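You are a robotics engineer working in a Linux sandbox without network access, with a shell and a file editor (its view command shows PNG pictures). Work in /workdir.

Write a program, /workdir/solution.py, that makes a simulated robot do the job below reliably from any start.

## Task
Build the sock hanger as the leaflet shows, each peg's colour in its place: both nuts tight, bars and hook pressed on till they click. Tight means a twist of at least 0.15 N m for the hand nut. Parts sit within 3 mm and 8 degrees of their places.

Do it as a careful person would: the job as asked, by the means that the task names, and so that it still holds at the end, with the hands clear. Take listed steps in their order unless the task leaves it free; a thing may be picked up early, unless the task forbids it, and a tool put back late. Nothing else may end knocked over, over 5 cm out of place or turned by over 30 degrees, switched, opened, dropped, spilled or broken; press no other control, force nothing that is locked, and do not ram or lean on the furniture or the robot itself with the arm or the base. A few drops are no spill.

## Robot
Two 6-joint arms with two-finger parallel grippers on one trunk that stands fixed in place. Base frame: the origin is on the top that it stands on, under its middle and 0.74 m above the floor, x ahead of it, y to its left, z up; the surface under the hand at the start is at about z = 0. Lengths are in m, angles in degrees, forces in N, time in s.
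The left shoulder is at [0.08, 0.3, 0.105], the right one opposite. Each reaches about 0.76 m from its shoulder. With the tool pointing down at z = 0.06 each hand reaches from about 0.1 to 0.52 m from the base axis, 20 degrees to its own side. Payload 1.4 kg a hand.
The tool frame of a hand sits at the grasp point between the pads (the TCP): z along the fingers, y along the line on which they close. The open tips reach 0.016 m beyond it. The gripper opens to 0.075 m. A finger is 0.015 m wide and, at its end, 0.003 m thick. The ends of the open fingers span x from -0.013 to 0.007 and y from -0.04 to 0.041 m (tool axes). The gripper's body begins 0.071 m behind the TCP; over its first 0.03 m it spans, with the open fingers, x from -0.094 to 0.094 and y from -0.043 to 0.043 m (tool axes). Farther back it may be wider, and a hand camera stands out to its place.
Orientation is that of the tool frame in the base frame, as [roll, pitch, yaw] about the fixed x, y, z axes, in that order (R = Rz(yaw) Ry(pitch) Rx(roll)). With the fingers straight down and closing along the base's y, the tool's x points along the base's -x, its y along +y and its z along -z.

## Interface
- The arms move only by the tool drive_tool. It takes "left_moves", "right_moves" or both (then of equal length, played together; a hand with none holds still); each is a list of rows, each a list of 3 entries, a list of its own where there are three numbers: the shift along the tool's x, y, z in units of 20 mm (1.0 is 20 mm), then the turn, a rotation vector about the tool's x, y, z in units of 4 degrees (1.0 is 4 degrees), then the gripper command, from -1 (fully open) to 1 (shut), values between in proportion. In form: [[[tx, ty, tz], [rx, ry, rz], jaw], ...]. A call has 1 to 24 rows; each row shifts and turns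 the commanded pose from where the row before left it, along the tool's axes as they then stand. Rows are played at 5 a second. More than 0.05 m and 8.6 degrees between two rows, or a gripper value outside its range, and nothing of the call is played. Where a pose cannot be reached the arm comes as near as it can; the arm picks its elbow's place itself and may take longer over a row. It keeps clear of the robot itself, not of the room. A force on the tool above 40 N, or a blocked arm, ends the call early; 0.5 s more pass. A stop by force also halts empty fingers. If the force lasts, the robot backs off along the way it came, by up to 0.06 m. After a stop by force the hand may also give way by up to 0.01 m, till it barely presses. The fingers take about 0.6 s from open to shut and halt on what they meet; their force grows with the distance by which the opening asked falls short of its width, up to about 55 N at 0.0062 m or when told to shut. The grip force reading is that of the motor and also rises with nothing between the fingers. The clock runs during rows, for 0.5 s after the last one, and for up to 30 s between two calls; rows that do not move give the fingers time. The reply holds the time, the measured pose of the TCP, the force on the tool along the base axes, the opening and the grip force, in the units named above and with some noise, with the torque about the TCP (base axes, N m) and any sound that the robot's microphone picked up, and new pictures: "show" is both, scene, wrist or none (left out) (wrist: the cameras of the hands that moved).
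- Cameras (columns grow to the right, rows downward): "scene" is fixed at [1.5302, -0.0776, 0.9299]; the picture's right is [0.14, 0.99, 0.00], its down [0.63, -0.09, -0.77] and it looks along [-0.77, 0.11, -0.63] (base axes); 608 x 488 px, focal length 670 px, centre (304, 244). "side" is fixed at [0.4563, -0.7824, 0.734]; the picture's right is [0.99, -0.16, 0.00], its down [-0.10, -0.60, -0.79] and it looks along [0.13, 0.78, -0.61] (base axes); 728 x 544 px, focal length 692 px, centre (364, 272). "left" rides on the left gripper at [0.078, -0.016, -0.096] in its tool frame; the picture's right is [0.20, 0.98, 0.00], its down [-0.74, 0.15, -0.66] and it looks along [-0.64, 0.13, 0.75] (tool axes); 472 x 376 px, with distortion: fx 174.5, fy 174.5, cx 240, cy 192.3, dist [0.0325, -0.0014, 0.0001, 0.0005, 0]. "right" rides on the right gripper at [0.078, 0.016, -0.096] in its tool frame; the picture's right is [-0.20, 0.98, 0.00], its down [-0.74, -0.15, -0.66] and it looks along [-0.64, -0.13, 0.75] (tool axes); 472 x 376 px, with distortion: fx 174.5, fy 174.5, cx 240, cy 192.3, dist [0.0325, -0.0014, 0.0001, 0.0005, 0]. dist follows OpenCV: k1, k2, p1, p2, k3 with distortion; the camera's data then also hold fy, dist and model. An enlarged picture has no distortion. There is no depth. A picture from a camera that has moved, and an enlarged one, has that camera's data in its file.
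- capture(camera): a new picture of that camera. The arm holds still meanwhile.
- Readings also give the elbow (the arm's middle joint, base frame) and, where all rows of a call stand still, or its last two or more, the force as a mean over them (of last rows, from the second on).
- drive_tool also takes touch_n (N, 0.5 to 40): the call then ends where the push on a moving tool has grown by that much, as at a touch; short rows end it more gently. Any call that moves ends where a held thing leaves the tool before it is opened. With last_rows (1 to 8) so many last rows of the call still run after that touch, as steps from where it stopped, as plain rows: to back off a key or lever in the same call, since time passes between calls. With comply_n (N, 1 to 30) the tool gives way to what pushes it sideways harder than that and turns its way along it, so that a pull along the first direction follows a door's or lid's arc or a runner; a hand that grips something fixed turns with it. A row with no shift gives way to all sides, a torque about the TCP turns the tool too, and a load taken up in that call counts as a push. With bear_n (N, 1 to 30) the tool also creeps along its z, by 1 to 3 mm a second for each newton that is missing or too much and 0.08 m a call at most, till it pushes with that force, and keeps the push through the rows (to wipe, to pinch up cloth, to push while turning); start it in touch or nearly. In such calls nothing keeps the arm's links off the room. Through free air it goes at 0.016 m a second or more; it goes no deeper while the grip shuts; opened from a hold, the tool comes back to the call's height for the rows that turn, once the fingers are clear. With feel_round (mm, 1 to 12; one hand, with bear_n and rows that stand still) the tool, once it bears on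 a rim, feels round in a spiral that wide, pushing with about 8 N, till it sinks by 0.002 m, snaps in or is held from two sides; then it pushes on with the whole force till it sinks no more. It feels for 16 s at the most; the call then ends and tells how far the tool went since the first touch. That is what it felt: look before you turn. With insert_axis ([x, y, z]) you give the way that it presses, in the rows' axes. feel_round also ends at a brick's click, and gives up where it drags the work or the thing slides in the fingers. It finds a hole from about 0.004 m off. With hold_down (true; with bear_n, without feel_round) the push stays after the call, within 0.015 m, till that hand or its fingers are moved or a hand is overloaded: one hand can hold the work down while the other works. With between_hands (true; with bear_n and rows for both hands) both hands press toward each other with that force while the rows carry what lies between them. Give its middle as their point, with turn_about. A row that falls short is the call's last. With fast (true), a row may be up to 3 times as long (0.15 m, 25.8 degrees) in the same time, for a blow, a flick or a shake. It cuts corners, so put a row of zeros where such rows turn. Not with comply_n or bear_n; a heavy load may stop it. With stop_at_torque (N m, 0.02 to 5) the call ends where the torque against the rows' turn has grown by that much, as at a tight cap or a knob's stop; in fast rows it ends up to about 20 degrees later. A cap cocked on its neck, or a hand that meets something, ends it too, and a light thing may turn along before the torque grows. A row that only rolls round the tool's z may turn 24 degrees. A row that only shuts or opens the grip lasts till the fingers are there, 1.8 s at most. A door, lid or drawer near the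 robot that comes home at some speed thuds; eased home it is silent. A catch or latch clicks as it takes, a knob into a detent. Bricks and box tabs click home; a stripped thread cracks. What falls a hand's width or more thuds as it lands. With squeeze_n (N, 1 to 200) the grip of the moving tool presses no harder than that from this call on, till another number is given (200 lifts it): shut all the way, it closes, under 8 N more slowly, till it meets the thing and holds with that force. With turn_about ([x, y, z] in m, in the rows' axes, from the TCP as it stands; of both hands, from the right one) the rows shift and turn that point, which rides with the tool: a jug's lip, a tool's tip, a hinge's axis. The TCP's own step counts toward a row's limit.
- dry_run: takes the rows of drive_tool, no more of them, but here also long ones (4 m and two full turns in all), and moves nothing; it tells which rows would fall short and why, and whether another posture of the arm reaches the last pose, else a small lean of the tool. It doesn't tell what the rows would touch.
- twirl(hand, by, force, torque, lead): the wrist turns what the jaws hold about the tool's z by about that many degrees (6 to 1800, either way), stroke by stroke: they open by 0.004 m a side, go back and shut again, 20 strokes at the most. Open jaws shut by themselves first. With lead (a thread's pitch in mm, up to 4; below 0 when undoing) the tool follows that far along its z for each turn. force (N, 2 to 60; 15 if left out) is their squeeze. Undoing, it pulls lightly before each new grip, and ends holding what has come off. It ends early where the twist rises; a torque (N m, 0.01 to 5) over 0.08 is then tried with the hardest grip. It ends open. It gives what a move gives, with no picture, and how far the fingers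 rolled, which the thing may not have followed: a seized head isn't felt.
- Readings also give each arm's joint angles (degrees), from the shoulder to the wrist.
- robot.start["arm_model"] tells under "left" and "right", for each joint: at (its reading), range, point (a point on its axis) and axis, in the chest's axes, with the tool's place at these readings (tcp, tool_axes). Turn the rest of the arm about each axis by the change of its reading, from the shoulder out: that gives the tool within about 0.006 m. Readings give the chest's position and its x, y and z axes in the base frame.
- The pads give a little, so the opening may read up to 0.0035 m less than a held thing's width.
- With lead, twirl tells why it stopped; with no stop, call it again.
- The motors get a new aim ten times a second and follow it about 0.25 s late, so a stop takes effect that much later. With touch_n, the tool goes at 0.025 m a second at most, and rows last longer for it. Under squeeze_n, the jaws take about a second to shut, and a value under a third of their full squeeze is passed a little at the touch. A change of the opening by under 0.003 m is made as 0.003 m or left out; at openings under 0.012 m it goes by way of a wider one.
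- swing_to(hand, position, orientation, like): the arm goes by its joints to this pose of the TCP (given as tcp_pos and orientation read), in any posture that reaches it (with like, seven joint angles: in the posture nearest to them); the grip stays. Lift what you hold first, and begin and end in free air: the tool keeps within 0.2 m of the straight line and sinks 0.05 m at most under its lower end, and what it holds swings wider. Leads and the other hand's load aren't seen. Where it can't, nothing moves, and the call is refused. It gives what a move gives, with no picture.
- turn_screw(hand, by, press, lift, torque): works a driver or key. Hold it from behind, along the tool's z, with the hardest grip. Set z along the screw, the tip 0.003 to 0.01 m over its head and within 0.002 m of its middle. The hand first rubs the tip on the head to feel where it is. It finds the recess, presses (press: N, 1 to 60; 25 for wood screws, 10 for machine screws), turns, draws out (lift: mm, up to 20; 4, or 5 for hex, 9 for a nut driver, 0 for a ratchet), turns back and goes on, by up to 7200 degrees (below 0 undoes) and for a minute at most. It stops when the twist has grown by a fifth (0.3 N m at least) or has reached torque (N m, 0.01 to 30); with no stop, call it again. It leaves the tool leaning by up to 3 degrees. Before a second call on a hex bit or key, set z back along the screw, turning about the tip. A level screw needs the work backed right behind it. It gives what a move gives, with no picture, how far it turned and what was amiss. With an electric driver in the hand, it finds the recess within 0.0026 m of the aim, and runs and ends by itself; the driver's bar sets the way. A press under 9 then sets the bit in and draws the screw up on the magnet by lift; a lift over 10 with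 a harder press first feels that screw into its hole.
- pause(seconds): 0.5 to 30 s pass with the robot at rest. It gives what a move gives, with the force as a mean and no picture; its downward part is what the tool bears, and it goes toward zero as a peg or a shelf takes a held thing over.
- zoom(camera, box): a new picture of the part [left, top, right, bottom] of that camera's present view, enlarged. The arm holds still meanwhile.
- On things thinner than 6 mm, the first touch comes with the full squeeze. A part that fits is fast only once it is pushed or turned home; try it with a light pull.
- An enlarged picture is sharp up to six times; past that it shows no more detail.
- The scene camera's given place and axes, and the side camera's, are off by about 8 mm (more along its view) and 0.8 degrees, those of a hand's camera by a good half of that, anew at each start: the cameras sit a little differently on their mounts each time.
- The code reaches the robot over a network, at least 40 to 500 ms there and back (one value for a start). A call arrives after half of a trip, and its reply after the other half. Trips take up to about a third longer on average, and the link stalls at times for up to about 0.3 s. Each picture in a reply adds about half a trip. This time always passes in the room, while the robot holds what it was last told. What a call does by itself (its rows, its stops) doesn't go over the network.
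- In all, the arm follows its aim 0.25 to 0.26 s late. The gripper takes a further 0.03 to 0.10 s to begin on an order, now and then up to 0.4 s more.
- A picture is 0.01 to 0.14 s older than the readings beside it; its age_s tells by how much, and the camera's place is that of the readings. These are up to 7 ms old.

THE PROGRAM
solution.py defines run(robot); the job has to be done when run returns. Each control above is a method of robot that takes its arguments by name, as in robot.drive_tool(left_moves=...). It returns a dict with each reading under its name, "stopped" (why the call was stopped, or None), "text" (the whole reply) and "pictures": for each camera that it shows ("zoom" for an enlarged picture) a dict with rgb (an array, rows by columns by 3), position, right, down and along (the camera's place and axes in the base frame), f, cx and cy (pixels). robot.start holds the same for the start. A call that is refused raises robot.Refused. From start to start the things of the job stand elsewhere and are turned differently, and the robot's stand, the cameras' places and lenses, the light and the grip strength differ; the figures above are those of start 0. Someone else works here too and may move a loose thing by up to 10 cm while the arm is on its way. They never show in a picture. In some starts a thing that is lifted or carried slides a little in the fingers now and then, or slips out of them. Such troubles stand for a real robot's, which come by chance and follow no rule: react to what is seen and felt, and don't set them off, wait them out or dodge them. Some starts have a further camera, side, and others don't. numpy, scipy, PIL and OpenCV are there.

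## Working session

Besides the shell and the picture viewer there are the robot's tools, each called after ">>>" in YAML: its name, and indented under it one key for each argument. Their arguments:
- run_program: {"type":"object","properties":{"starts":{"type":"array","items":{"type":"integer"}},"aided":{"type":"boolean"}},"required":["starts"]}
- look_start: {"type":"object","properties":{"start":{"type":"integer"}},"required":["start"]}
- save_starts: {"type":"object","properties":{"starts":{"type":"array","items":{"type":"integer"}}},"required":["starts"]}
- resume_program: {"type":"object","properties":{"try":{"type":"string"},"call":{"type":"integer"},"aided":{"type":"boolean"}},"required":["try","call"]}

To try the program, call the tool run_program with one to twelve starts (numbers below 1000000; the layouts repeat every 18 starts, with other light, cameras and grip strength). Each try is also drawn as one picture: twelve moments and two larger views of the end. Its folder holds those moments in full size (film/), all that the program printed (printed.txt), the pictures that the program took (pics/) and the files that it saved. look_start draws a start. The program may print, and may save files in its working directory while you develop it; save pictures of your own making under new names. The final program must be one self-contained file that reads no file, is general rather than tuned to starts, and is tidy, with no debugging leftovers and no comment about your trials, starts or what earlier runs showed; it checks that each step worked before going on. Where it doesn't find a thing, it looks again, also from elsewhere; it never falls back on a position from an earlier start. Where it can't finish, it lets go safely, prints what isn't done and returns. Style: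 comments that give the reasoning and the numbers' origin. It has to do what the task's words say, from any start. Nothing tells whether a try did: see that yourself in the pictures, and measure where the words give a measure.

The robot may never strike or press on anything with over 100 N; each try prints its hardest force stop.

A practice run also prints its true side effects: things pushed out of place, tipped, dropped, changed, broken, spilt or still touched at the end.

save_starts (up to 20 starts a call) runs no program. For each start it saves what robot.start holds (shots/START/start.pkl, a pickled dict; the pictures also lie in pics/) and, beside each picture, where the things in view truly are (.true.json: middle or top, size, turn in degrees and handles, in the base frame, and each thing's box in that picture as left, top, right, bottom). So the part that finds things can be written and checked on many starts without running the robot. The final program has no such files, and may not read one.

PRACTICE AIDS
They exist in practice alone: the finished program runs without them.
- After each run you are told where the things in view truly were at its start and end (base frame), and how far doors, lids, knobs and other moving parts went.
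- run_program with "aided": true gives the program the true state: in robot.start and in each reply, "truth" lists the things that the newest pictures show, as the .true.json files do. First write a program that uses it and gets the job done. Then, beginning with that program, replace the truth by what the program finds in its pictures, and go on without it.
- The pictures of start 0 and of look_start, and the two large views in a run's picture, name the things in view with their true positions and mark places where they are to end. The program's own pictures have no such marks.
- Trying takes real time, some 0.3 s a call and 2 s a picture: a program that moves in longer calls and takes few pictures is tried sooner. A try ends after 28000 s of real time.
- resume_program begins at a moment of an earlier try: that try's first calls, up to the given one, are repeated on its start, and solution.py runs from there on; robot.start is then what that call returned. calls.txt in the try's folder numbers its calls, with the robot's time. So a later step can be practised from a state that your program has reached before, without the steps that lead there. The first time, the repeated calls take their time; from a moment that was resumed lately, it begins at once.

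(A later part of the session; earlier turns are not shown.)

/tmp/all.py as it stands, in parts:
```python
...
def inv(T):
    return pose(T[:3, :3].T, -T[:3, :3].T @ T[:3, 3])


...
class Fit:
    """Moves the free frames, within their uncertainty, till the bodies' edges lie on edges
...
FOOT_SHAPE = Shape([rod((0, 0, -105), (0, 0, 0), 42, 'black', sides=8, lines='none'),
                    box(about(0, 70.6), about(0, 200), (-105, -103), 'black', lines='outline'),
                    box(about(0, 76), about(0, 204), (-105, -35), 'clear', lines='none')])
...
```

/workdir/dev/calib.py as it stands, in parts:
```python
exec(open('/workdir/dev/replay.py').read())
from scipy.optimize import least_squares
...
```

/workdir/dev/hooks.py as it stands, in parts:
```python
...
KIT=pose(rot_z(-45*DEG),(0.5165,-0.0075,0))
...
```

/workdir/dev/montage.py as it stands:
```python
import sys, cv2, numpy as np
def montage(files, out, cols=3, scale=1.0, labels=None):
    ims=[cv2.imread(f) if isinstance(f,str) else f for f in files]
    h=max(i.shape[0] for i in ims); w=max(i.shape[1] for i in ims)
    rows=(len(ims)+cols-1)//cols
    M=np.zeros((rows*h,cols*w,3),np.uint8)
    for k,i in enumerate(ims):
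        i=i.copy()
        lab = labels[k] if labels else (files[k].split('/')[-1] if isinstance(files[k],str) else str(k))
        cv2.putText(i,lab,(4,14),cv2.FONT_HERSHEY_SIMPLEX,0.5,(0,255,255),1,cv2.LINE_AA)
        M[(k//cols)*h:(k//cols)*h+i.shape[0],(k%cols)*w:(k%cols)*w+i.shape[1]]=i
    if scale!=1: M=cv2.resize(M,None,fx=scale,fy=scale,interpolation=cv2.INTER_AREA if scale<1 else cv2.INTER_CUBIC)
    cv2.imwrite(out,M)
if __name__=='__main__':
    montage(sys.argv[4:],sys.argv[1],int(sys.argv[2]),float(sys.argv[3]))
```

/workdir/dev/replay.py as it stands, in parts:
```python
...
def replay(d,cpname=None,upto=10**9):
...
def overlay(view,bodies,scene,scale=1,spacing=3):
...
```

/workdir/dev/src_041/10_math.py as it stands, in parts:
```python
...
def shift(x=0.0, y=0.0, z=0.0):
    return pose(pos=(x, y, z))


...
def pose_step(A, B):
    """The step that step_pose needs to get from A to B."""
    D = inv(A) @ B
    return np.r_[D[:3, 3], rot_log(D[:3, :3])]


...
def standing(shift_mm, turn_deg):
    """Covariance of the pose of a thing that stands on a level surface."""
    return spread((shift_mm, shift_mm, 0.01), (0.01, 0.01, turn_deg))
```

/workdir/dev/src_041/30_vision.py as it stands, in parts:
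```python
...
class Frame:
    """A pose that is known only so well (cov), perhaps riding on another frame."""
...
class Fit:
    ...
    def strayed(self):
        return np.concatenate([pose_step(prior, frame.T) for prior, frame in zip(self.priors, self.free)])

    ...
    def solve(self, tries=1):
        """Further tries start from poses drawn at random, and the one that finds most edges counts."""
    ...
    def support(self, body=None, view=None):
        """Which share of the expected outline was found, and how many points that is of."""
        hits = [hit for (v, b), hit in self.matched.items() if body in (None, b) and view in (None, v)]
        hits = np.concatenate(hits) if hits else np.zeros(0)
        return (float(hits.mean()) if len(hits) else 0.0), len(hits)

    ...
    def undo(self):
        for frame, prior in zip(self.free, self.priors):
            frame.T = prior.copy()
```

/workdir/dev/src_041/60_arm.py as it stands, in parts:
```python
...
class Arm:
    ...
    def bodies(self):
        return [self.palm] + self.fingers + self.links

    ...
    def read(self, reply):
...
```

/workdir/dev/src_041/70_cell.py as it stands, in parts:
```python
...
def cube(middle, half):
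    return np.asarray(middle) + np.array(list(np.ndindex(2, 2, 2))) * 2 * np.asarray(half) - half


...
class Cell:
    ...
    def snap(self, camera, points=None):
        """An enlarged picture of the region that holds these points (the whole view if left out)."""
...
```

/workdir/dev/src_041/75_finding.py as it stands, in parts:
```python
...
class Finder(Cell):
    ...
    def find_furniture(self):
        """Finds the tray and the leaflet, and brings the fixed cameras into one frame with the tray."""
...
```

```bash
cd /workdir; for s in 0 1 3 4 5 6 7 8 12 15 16 17; do echo "$s $(grep -E ' pin |\] tray (scene|side)' runs/041_start$s/trace.txt | cut -c1-110 | tr '\n' ' ')"; done; cat > /tmp/a.py <<'E'
exec(open('/workdir/dev/replay.py').read())
import sys
for s in (15,4,7,3):
  for cpn in ('ready','staged','red'):
    c=replay(f'041_start{s}',cpn,0) if False else None
E
sed -n 1,60p dev/replay.py; sed -n 1,200p dev/hooks.py
```

```text
0 [1 0s] tray scene 0.8164556962025317 [2 0s] tray side 0.7901554404145078 [5 0s] pin 0.7301587301587301 63 [ -5.69 -14.73  -0.    -0.    -0.    -1.53] 
1 [1 0s] tray scene 0.8187134502923976 [2 0s] tray side 0.788235294117647 [5 0s] pin 0.6363636363636364 66 [20.65  8.56 -0.    0.   -0.    0.41] 
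3 [1 0s] tray scene 0.7888198757763976 [2 0s] tray side 0.7368421052631579 [5 0s] pin 0.6105263157894737 95 [-6.24 -5.04 -0.   -0.   -0.    1.03] 
4 [1 0s] tray scene 0.7777777777777778 [2 0s] tray side 0.8082595870206489 [5 0s] pin 0.6206896551724138 58 [ 1.12 21.73 -0.   -0.   -0.   -0.85] 
5 [1 0s] tray scene 0.8061538461538461 [2 0s] tray side 0.8121951219512196 [5 0s] pin 0.6138613861386139 101 [-14.52   4.38  -0.    -0.    -0.    -0.1 ] 
6 [1 0s] tray scene 0.7631578947368421 [2 0s] tray side 0.832089552238806 [5 0s] pin 0.5196078431372549 102 [-7.55  9.04 -0.   -0.   -0.    0.09] 
7 [1 0s] tray scene 0.7910447761194029 [2 0s] tray side 0.7734375 [5 0s] pin 0.5050505050505051 99 [-10.19   6.85  -0.    -0.    -0.     0.49] 
8 [1 0s] tray scene 0.7735191637630662 [2 0s] tray side 0.806060606060606 [5 0s] pin 0.5816326530612245 98 [-5.11 -3.61 -0.   -0.   -0.    0.54] 
12 [1 0s] tray scene 0.844632768361582 [2 0s] tray side 0.8095238095238095 [5 0s] pin 0.5789473684210527 76 [-11.75 -23.25  -0.    -0.    -0.    -1.02] 
15 [1 0s] tray scene 0.8226744186046512 [2 0s] tray side 0.8239700374531835 [5 0s] pin 0.37755102040816324 98 [-11.17  48.64  -0.     0.    -0.     0.65] 
16 [1 0s] tray scene 0.7621776504297995 [2 0s] tray side 0.7550505050505051 [5 0s] pin 0.5 102 [11.33 -8.64 -0.   -0.   -0.    0.03] 
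17 [1 0s] tray scene 0.8083067092651757 [2 0s] tray side 0.703862660944206 [5 0s] pin 0.6421052631578947 95 [-3.86 16.18 -0.   -0.   -0.    0.15] 
"""Replays a logged run offline: calls get the logged replies, whatever their arguments."""
import sys,os,glob,json,pickle
os.chdir('/workdir')
exec(compile(''.join(open(f).read() for f in sorted(glob.glob('src/*.py'))+['dev/hooks.py']),'/tmp/all.py','exec'))
open('/tmp/all.py','w').write(''.join(open(f).read() for f in sorted(glob.glob('src/*.py'))+['dev/hooks.py']))
sys.path.insert(0,'/workdir/dev')
from montage import montage
class End(BaseException): pass
def rgb(f): return cv2.imread(f)[:,:,::-1].copy()
class Replay:
    class Refused(Exception): pass
    def __init__(s,d,upto=10**9):
        s.d=d=d if '/' in d else 'runs/'+d; S,s.log,s.fits=pickle.load(open(d+'/log.pkl','rb')); s.i=0; s.upto=upto
        S['pictures']={os.path.basename(f)[4:-4]:dict(json.load(open(f[:-4]+'.json')),rgb=rgb(f)) for f in glob.glob(d+'/pics/000_*.png')}
        s.start=S
        fs=sorted(glob.glob(d+'/pics/*_zoom.png'),key=lambda f:int(os.path.basename(f).split('_')[0])); ns=[e[0] for e in s.log if e[1]=='zoom']
        s.files=dict(zip(ns,fs[len(fs)-len(ns):]))
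    def seek(s,n): s.i=[e[0] for e in s.log].index(n+1)
    def __getattr__(s,name):
        if name.startswith('__'): raise AttributeError(name)
        def g(**kw):
            if s.i>=len(s.log) or s.log[s.i][0]>s.upto: raise End('end of log')
            n,nm,k,r,note=s.log[s.i]
            if nm!=name or k.get('camera')!=kw.get('camera'): raise End(f'diverged at {n}: logged {nm} {k.get("camera")}, asked {name} {kw.get("camera")}')
            s.i+=1; r=dict(r)
            if nm=='zoom': r['pictures']={'zoom':dict(r['pictures']['zoom'],rgb=rgb(s.files[n]))}
            return r
        return g
def replay(d,cpname=None,upto=10**9):
    global CHECKPOINT
    LINES.clear(); LOG.clear(); FITS.clear()
    r=Replay(d,upto); rb=Spy(r)
    if cpname:
        CHECKPOINT=base64.b64encode(open(cpname if '/' in cpname else f'{r.d}/cp_{cpname}.pkl','rb').read()); c=restore(rb)
        if rb.n<r.log[-1][0]: r.seek(rb.n)
    else: c=Job(rb); rb.cell=c
    return c
def checkpoint(c,name): pass
def overlay(view,bodies,scene,scale=1,spacing=3):
    im=cv2.resize(view.rgb[:,:,::-1].copy(),None,fx=scale,fy=scale,interpolation=cv2.INTER_CUBIC)
    scene=[b for b in scene if view.shows(b)]
    for b in bodies:
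        if not view.shows(b): continue
        o=Outline(view,b,scene,spacing/scale)
        for (u,v),pl in zip(o.start,o.plain):
            im[min(int((v+.5)*scale),im.shape[0]-1),min(int((u+.5)*scale),im.shape[1]-1)]=(0,255,0) if pl else (255,0,255)
    return im
def put(a,q,w=None):
    q=a.joints(q) if np.ndim(q)==2 else q
    a.q=a.reading_for(q); a.q=a.reading_for(q); a.place()
    if w is not None:
        a.width=w
        for f,s in zip(a.fingers,(-1,1)): f.T=shift(y=s*w/2)


# ================= DEV HOOKS =================
import pickle,time,traceback
np.set_printoptions(precision=2,suppress=True,linewidth=190)
LOG=[]; FITS=[]; MMD=np.array([1e3]*3+[1/DEG]*3)
KIT=pose(rot_z(-45*DEG),(0.5165,-0.0075,0))
def at(u,v,z,a=0): return KIT@pose(rot_z(a*DEG),np.array([u,v,z])*MM)
def kp(u,v,z,heading,tilt,roll=0): return KIT@pose(pointing(heading*DEG,tilt*DEG,roll*DEG),np.array([u,v,z])*MM)
class Spy:
    me=None
    def __init__(s,robot): s.r=robot; s.start=robot.start; s.Refused=robot.Refused; s.n=0; s.t=robot.start.get('time',0); s.note={}; Spy.me=s; s.cell=None
    def __getattr__(s,name):
        if name.startswith('__'): raise AttributeError(name)
        f=getattr(s.r,name)
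        def g(**kw):
            r=f(**kw); s.n+=1; s.t=r.get('time',s.t)
            rec={k:v for k,v in r.items() if k!='pictures'}
            rec['pictures']={c:{k:v for k,v in p.items() if k!='rgb'} for c,p in (r.get('pictures') or {}).items()}
            for p in (r.get('pictures') or {}).values(): p['call']=s.n
            LOG.append((s.n,name,kw,rec,dict(s.note,wall=time.time())))
            if r.get('stopped'): say('STOPPED',name,r['stopped'])
            extra=[k for k in r if k not in KNOWN and name!='zoom']
            extra=[k for k in extra if not k.startswith('stop')]
            if extra: say('EXTRA',{k:r[k] for k in extra})
            return r
        return g
    def save(s):
        pickle.dump(({k:v for k,v in s.start.items() if k!='pictures'},LOG,FITS),open('log.pkl','wb'))
KNOWN={'stopped','text','time','pictures','chest position','chest axes','truth'}|{h+'_'+k for h in('left','right') for k in('tcp_pos','orientation','wrist_force','wrist_torque','grip_width','grasp_force','joint angles','elbow','mean force')}|{h+" joints allow a turn about the tool's z of" for h in('left','right')}
LINES=[]
def say(*a):
    LINES.append(f'[{Spy.me.n} {Spy.me.t:.0f}s] '+' '.join(str(x) for x in a))
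_vinit=View.__init__
def _vi(self,picture,eye):
    _vinit(self,picture,eye); self.call=picture.get('call',0); self.pic={k:v for k,v in picture.items() if k!='rgb'}
View.__init__=_vi
_solve=Fit.solve
def _fs(self,tries=1):
    t=time.process_time(); _solve(self,tries)
    FITS.append(dict(n=Spy.me.n,views=[(v.call,v.pic,v.eye.world()) for v in self.views],bodies=[(b.name,b.world(),b in self.bodies,b in self.free) for b in self.scene],
        sup={(v.call,self.scene.index(b)):(float(h.mean()) if len(h) else 0,len(h)) for (v,b),h in self.matched.items()},free=[(f.name,f.world(),np.sqrt(np.diag(self.cov_of(f)))) for f in self.free],strayed=self.strayed(),
        arms={a.side:(a.q.copy(),a.hand.T.copy(),a.camera.frame.T.copy(),a.width) for a in Spy.me.cell.arms} if Spy.me.cell else {},cpu=time.process_time()-t,note=dict(Spy.me.note)))
    st=self.strayed().reshape(-1,6)*MMD
    say('fit',len(FITS)-1,'%.2f/%d'%self.support()+('' if self.agrees() else ' BAD'+str([round(self.support(None,v)[0],2) for v in self.views]))+(' x%d'%tries if tries>1 else ''),' '.join(f'{f.name or "cam"}:{np.linalg.norm(x[:3]):.1f},{np.linalg.norm(x[3:]):.1f}'+('(%.2f/%d)'%self.support(f) if f.shape is not None else '') for f,x in zip(self.free,st)),'cpu%.1f'%FITS[-1]['cpu'])
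    return self
Fit.solve=_fs
def guarded(fn,tail=25):
    def run(robot):
        rb=Spy(robot)
        try: fn(rb)
        except Exception: say(traceback.format_exc()[-900:])
        finally:
            rb.save(); open('trace.txt','w').write('\n'.join(LINES)+'\n'); print('\n'.join(LINES[-tail:] if tail else [l for l in LINES if '] fit ' not in l][-12:]))
    return run
ROW=[['blue','yellow','yellow','blue','blue'],['yellow','red','blue','yellow','red']]
def known_survey(rb):
    c=TOP()(rb); rb.cell=c
    c.tray=c.add('tray',KIT.copy()); c.spine=c.add('spine',at(0,0,88))
    for i in range(4): c.add('bar',at(222.7+41*i,0,20))
    for r in (0,1):
        for i in range(5): c.add(ROW[r][i],at(RACK_ROWS[r],46*(i-2),76))
    c.add('nut',at(30,100,8)); c.add('nut',at(-30,100,8)); c.add('post',at(-335.3,55,8,90)); c.add('hook',at(-335.2,-85,8))
    for t in c.things[1:]: t.T=inv(KIT)@t.T; t.parent=c.tray
    V=[View(rb.start['pictures'][k.name],k.frame) for k in c.fixed]; refs=list(c.things)
    c.leaflet=L=c.add('leaflet',at(-74,-173,0)); L.cov=spread((12,8,.01),(.01,.01,5))
    for v in V: c.keep(Fit([v],refs,c.scene(),[v.eye]).solve())
    best=None
    for a in (-8,-4,0,4,8):
        for u in (-60,-75,-90):
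            L.T=at(u,-175,0,a); L.cov=spread((6,6,.01),(.01,.01,2)); f=Fit(V,[L],c.scene(),[L]); _solve(f); s=f.support()[0]
            if best is None or s>best[0]: best=(s,L.T)
    L.T=best[1]; say('leaflet',round(best[0],2),pose_step(KIT,L.T)*MMD)
    return c
def who(c,a,q,w,load=None):
    S=c.scene(); g0=c.gaps(a,q[None],w,ignore=S,load=load,reach=.03).min(); out={'own':round(g0*1e3,1)} if g0<.0299 else {}
    for b in S:
        g=c.gaps(a,q[None],w,ignore=[x for x in S if x is not b],load=load,reach=.03).min()
        if g<g0-1e-6: out[b.name+str(S.index(b))]=round(g*1e3,1)
    return {k:float(v) for k,v in out.items()}
_route=Cell.route
def _rt(self,arm,goal,opening,*a):
    t=time.process_time()
    try: return _route(self,arm,goal,opening,*a)
    except Trouble:
        for q in (arm.joints(),goal): say('noroute',q/DEG,who(self,arm,q,opening,arm.load))
        raise
    finally:
        if time.process_time()-t>2: say('route cpu %.1f'%(time.process_time()-t))
Cell.route=_rt
import io,base64,zlib
def _shared():
    d={'shape:'+k:v for k,v in SHAPES.items()}; d.update({'fs%d'%k:v for k,v in FINGER_SHAPES.items()}); d.update({'ls%d'%k:v for k,v in enumerate(LINK_SHAPES)})
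    d.update(foot=FOOT_SHAPE,trunk=TRUNK_SHAPE,robot=Spy.me,room=ROOM,unknown=UNKNOWN_SHAPE); d.update({'cls:'+k:v for k,v in globals().items() if isinstance(v,type) and v.__module__==Cell.__module__}); return d
def checkpoint(c,name):
    ids={id(v):k for k,v in _shared().items()}
    class P(pickle.Pickler):
        def persistent_id(s,o): return ids.get(id(o))
    f=io.BytesIO(); P(f,4).dump((Spy.me.n,c)); open(f'cp_{name}.pkl','wb').write(zlib.compress(f.getvalue())); say('checkpoint',name)
def restore(rb):
    sh=_shared()
    class U(pickle.Unpickler):
        def persistent_load(s,k): return sh[k]
    rb.n,c=U(io.BytesIO(zlib.decompress(base64.b64decode(CHECKPOINT)))).load(); rb.cell=c
    for a in c.arms:
        if len(a.errors)==24:
            C=np.diag(np.r_[np.zeros(18),(.5*a.SLACK_SIZE)**2,np.zeros(6)]); ix=np.r_[0:18,24:30]; C[np.ix_(ix,ix)]=a.cov; a.cov=C; a.errors=np.r_[a.errors[:18],a.SLACK_SIZE,a.errors[18:]]; a.slack=np.zeros(6)
    c.__class__=TOP()
    for t in c.things[1:]:
        if t.parent is None: t.parent=ROOM
    c.tray.parent=ROOM; c.arms[1].kin.low[0]=-48*DEG
    if not hasattr(c,'fast'): c.fast=set(); c.colours=COLOURS
    if not hasattr(c,'ends'): c.ends={t:[Station(t.parent,pose(rot_z(k*math.pi),t.T[:3,3]*(1,1,t.name!='bar')),.01,.003) for k in (0,1)] for t in c.things if t.parent not in (ROOM,c.tray)}
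    for a in c.arms:
        a.held=getattr(a,'held',0); a.extremes=np.concatenate([a.palm.shape.solids[0].corners[4:], a.palm.shape.solids[-1].corners[::2]])
        if not hasattr(a,'first_cov'): a.first_cov=np.diag(a.ERROR_SIZES**2)
        if not hasattr(a,'lag_var'): a.lag,a.lag_var,a.seen_at,a.strayed=a.LAG.copy(),np.tile(0.3*a.BAND,(2,1))**2,a.q,0.0
    if type(rb.r).__name__=='Mock': rb.r.adopt(c)
    return c
def TOP(): return globals().get('Job') or Handling
def names(c,n): return [t for t in c.things if t.name==n]
def truth(rb,name):
    for e in LOG[::-1]:
        if 'truth' in e[3]: return [t for t in e[3]['truth'] if name in str(t.get('name'))]

def tilt(T): return round(math.degrees(math.acos(-T[2,2]))),round(math.degrees(math.atan2(T[1,2],T[0,2]))),(apply(T,(.006,0,.016))*1e3).round()

def stages(c,first=None,last=None,skip=()):
    N='ready read parked staged loose bars post nut1 nut2 blue yellow red back hook end'.split(); S=[(n,f) for n,(w,f) in zip(N,c.steps())]
    for n,f in S[N.index(first) if first else 0:N.index(last)+1 if last else None]:
        if n not in skip: t=time.process_time(); f(); checkpoint(c,n); say('cpu',round(time.process_time()-t))
```

```bash
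cd /workdir; export OMP_NUM_THREADS=1 OPENBLAS_NUM_THREADS=1; cat > /tmp/a.py <<'E'
exec(open('/workdir/dev/replay.py').read())
ims=[]
for s in (15,7,16):
    c=replay(f'041_start{s}')
    c.find_furniture()
    robot = Frame(shift(*c.tray.T[:2, 3]), standing(20, 0.8))
    feet = [Frame(inv(robot.T) @ arm.foot.T, None, robot, FOOT_SHAPE) for arm in c.arms]
    scene = c.things + feet + [body for arm in c.arms for body in arm.bodies()]
    view=c.snap(c.fixed[0], cube(c.arms[0].foot.T[:3, 3] * (1, 1, 0), (0.09, 0.15, 0.02)))
    print(s,'tray est',pose_step(KIT,c.tray.T)*MMD)
    for tries in (4,12,30):
        fit=Fit([view],feet,scene,[robot]).solve(tries); print(tries,fit.support(),fit.strayed()*MMD,'tray then',pose_step(KIT,fit.priors[0]@inv(robot.T)@c.tray.T)*MMD)
        if tries!=12: ims.append(overlay(view,feet,scene))
        fit.undo()
montage(ims,'view/m61.png',2)
E
python3 /tmp/a.py
```

```text
15 tray est [  6.77 -17.3   -0.    -0.     0.     0.99]
4 (0.37755102040816324, 98) [-11.17  48.64  -0.     0.    -0.     0.65] tray then [ 48.76 -44.27   0.    -0.     0.     0.34]
12 (0.6956521739130435, 92) [ -7.52 -15.88  -0.    -0.    -0.     1.13] tray then [ 1.18 -0.64  0.   -0.    0.   -0.14]
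30 (0.7065217391304348, 92) [ -7.5  -15.84  -0.    -0.    -0.     1.13] tray then [ 1.19 -0.68  0.   -0.    0.   -0.15]
7 tray est [-12.98  -3.67  -0.     0.     0.     0.29]
4 (0.5050505050505051, 99) [-10.19   6.85  -0.    -0.    -0.     0.49] tray then [-0.91 -1.41 -0.   -0.    0.   -0.2 ]
12 (0.5050505050505051, 99) [-10.19   6.85  -0.    -0.    -0.     0.49] tray then [-0.91 -1.41 -0.   -0.    0.   -0.2 ]
30 (0.5050505050505051, 99) [-10.19   6.85  -0.    -0.    -0.     0.49] tray then [-0.91 -1.41 -0.   -0.    0.   -0.2 ]
16 tray est [10.27  1.92  0.    0.   -0.   -0.01]
4 (0.5, 102) [11.33 -8.64 -0.   -0.   -0.    0.03] tray then [-3.86  0.03  0.    0.   -0.   -0.03]
12 (0.5, 102) [11.33 -8.64 -0.   -0.   -0.    0.03] tray then [-3.86  0.03  0.    0.   -0.   -0.03]
30 (0.5, 102) [11.33 -8.64 -0.   -0.   -0.    0.03] tray then [-3.86  0.03  0.    0.   -0.   -0.03]
```

View /workdir/view/m61.png

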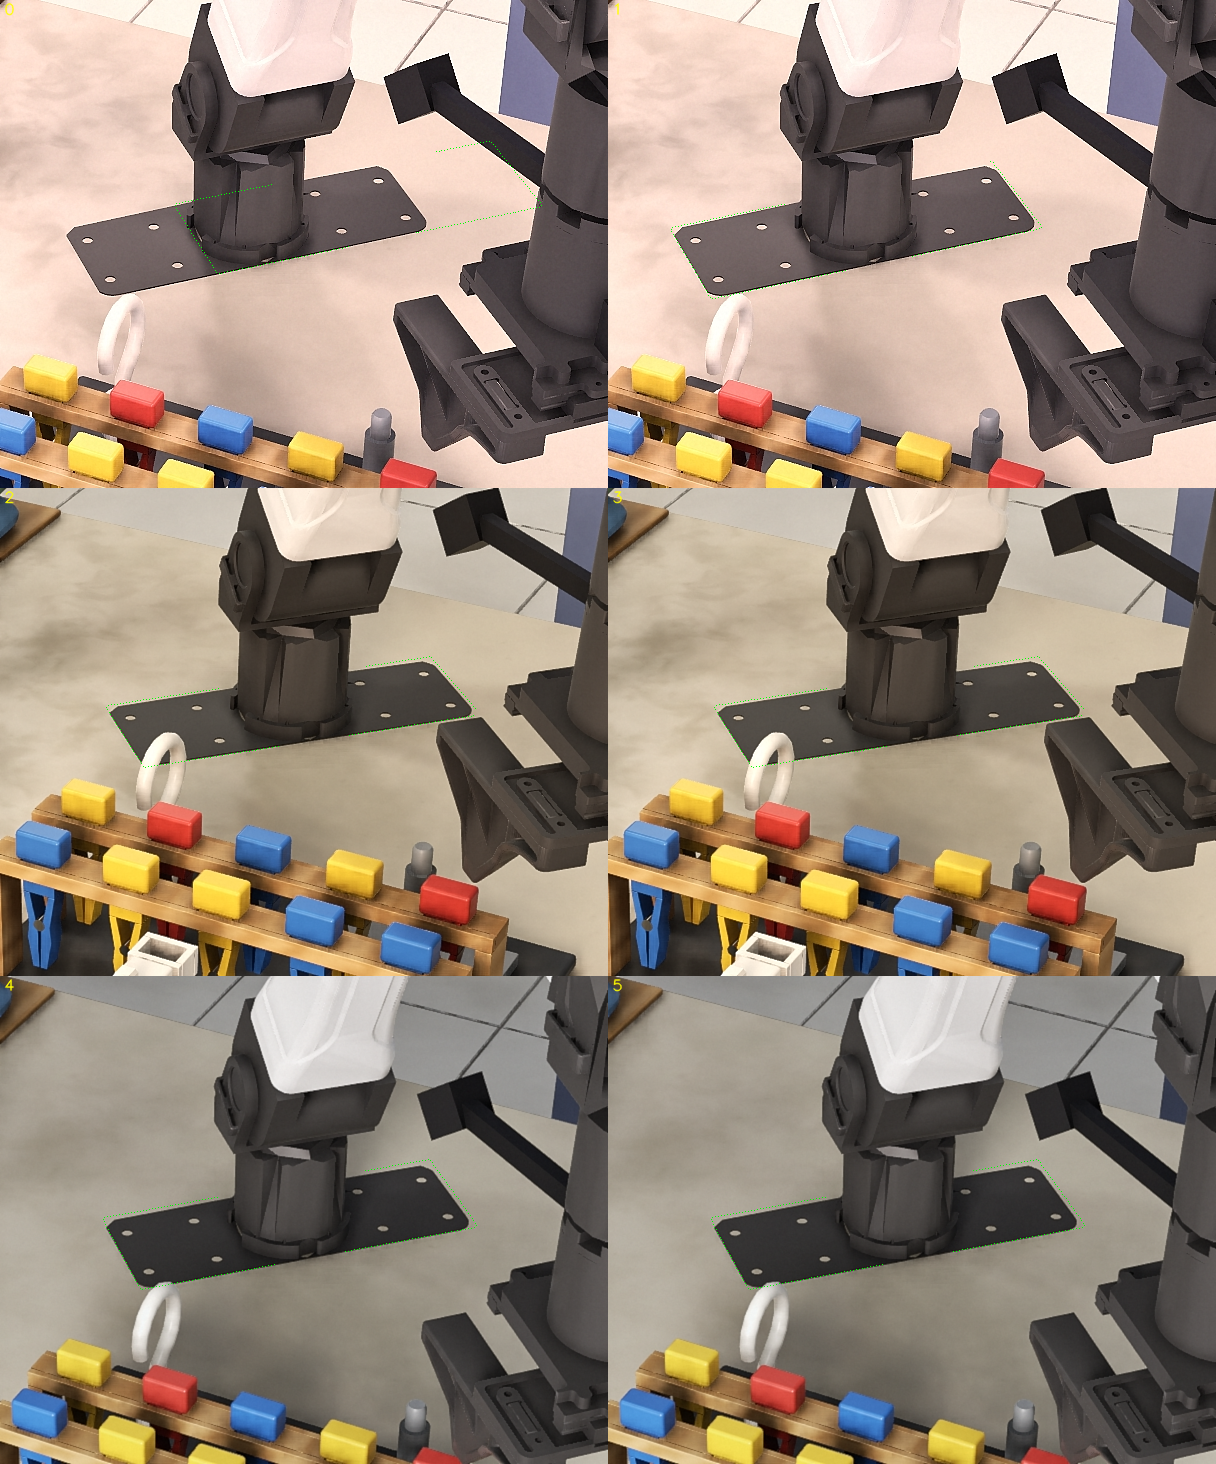

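```bash
cd /workdir; ls; wc -l src/*
```

```text
dev
pics
runs
shots
solution.py
src
start0
view
   102 src/10_math.py
   137 src/20_shape.py
   316 src/30_vision.py
    96 src/40_kinematics.py
   132 src/50_things.py
   317 src/60_arm.py
   209 src/70_cell.py
   444 src/75_finding.py
   596 src/80_handling.py
   244 src/85_job.py
  2593 total
```

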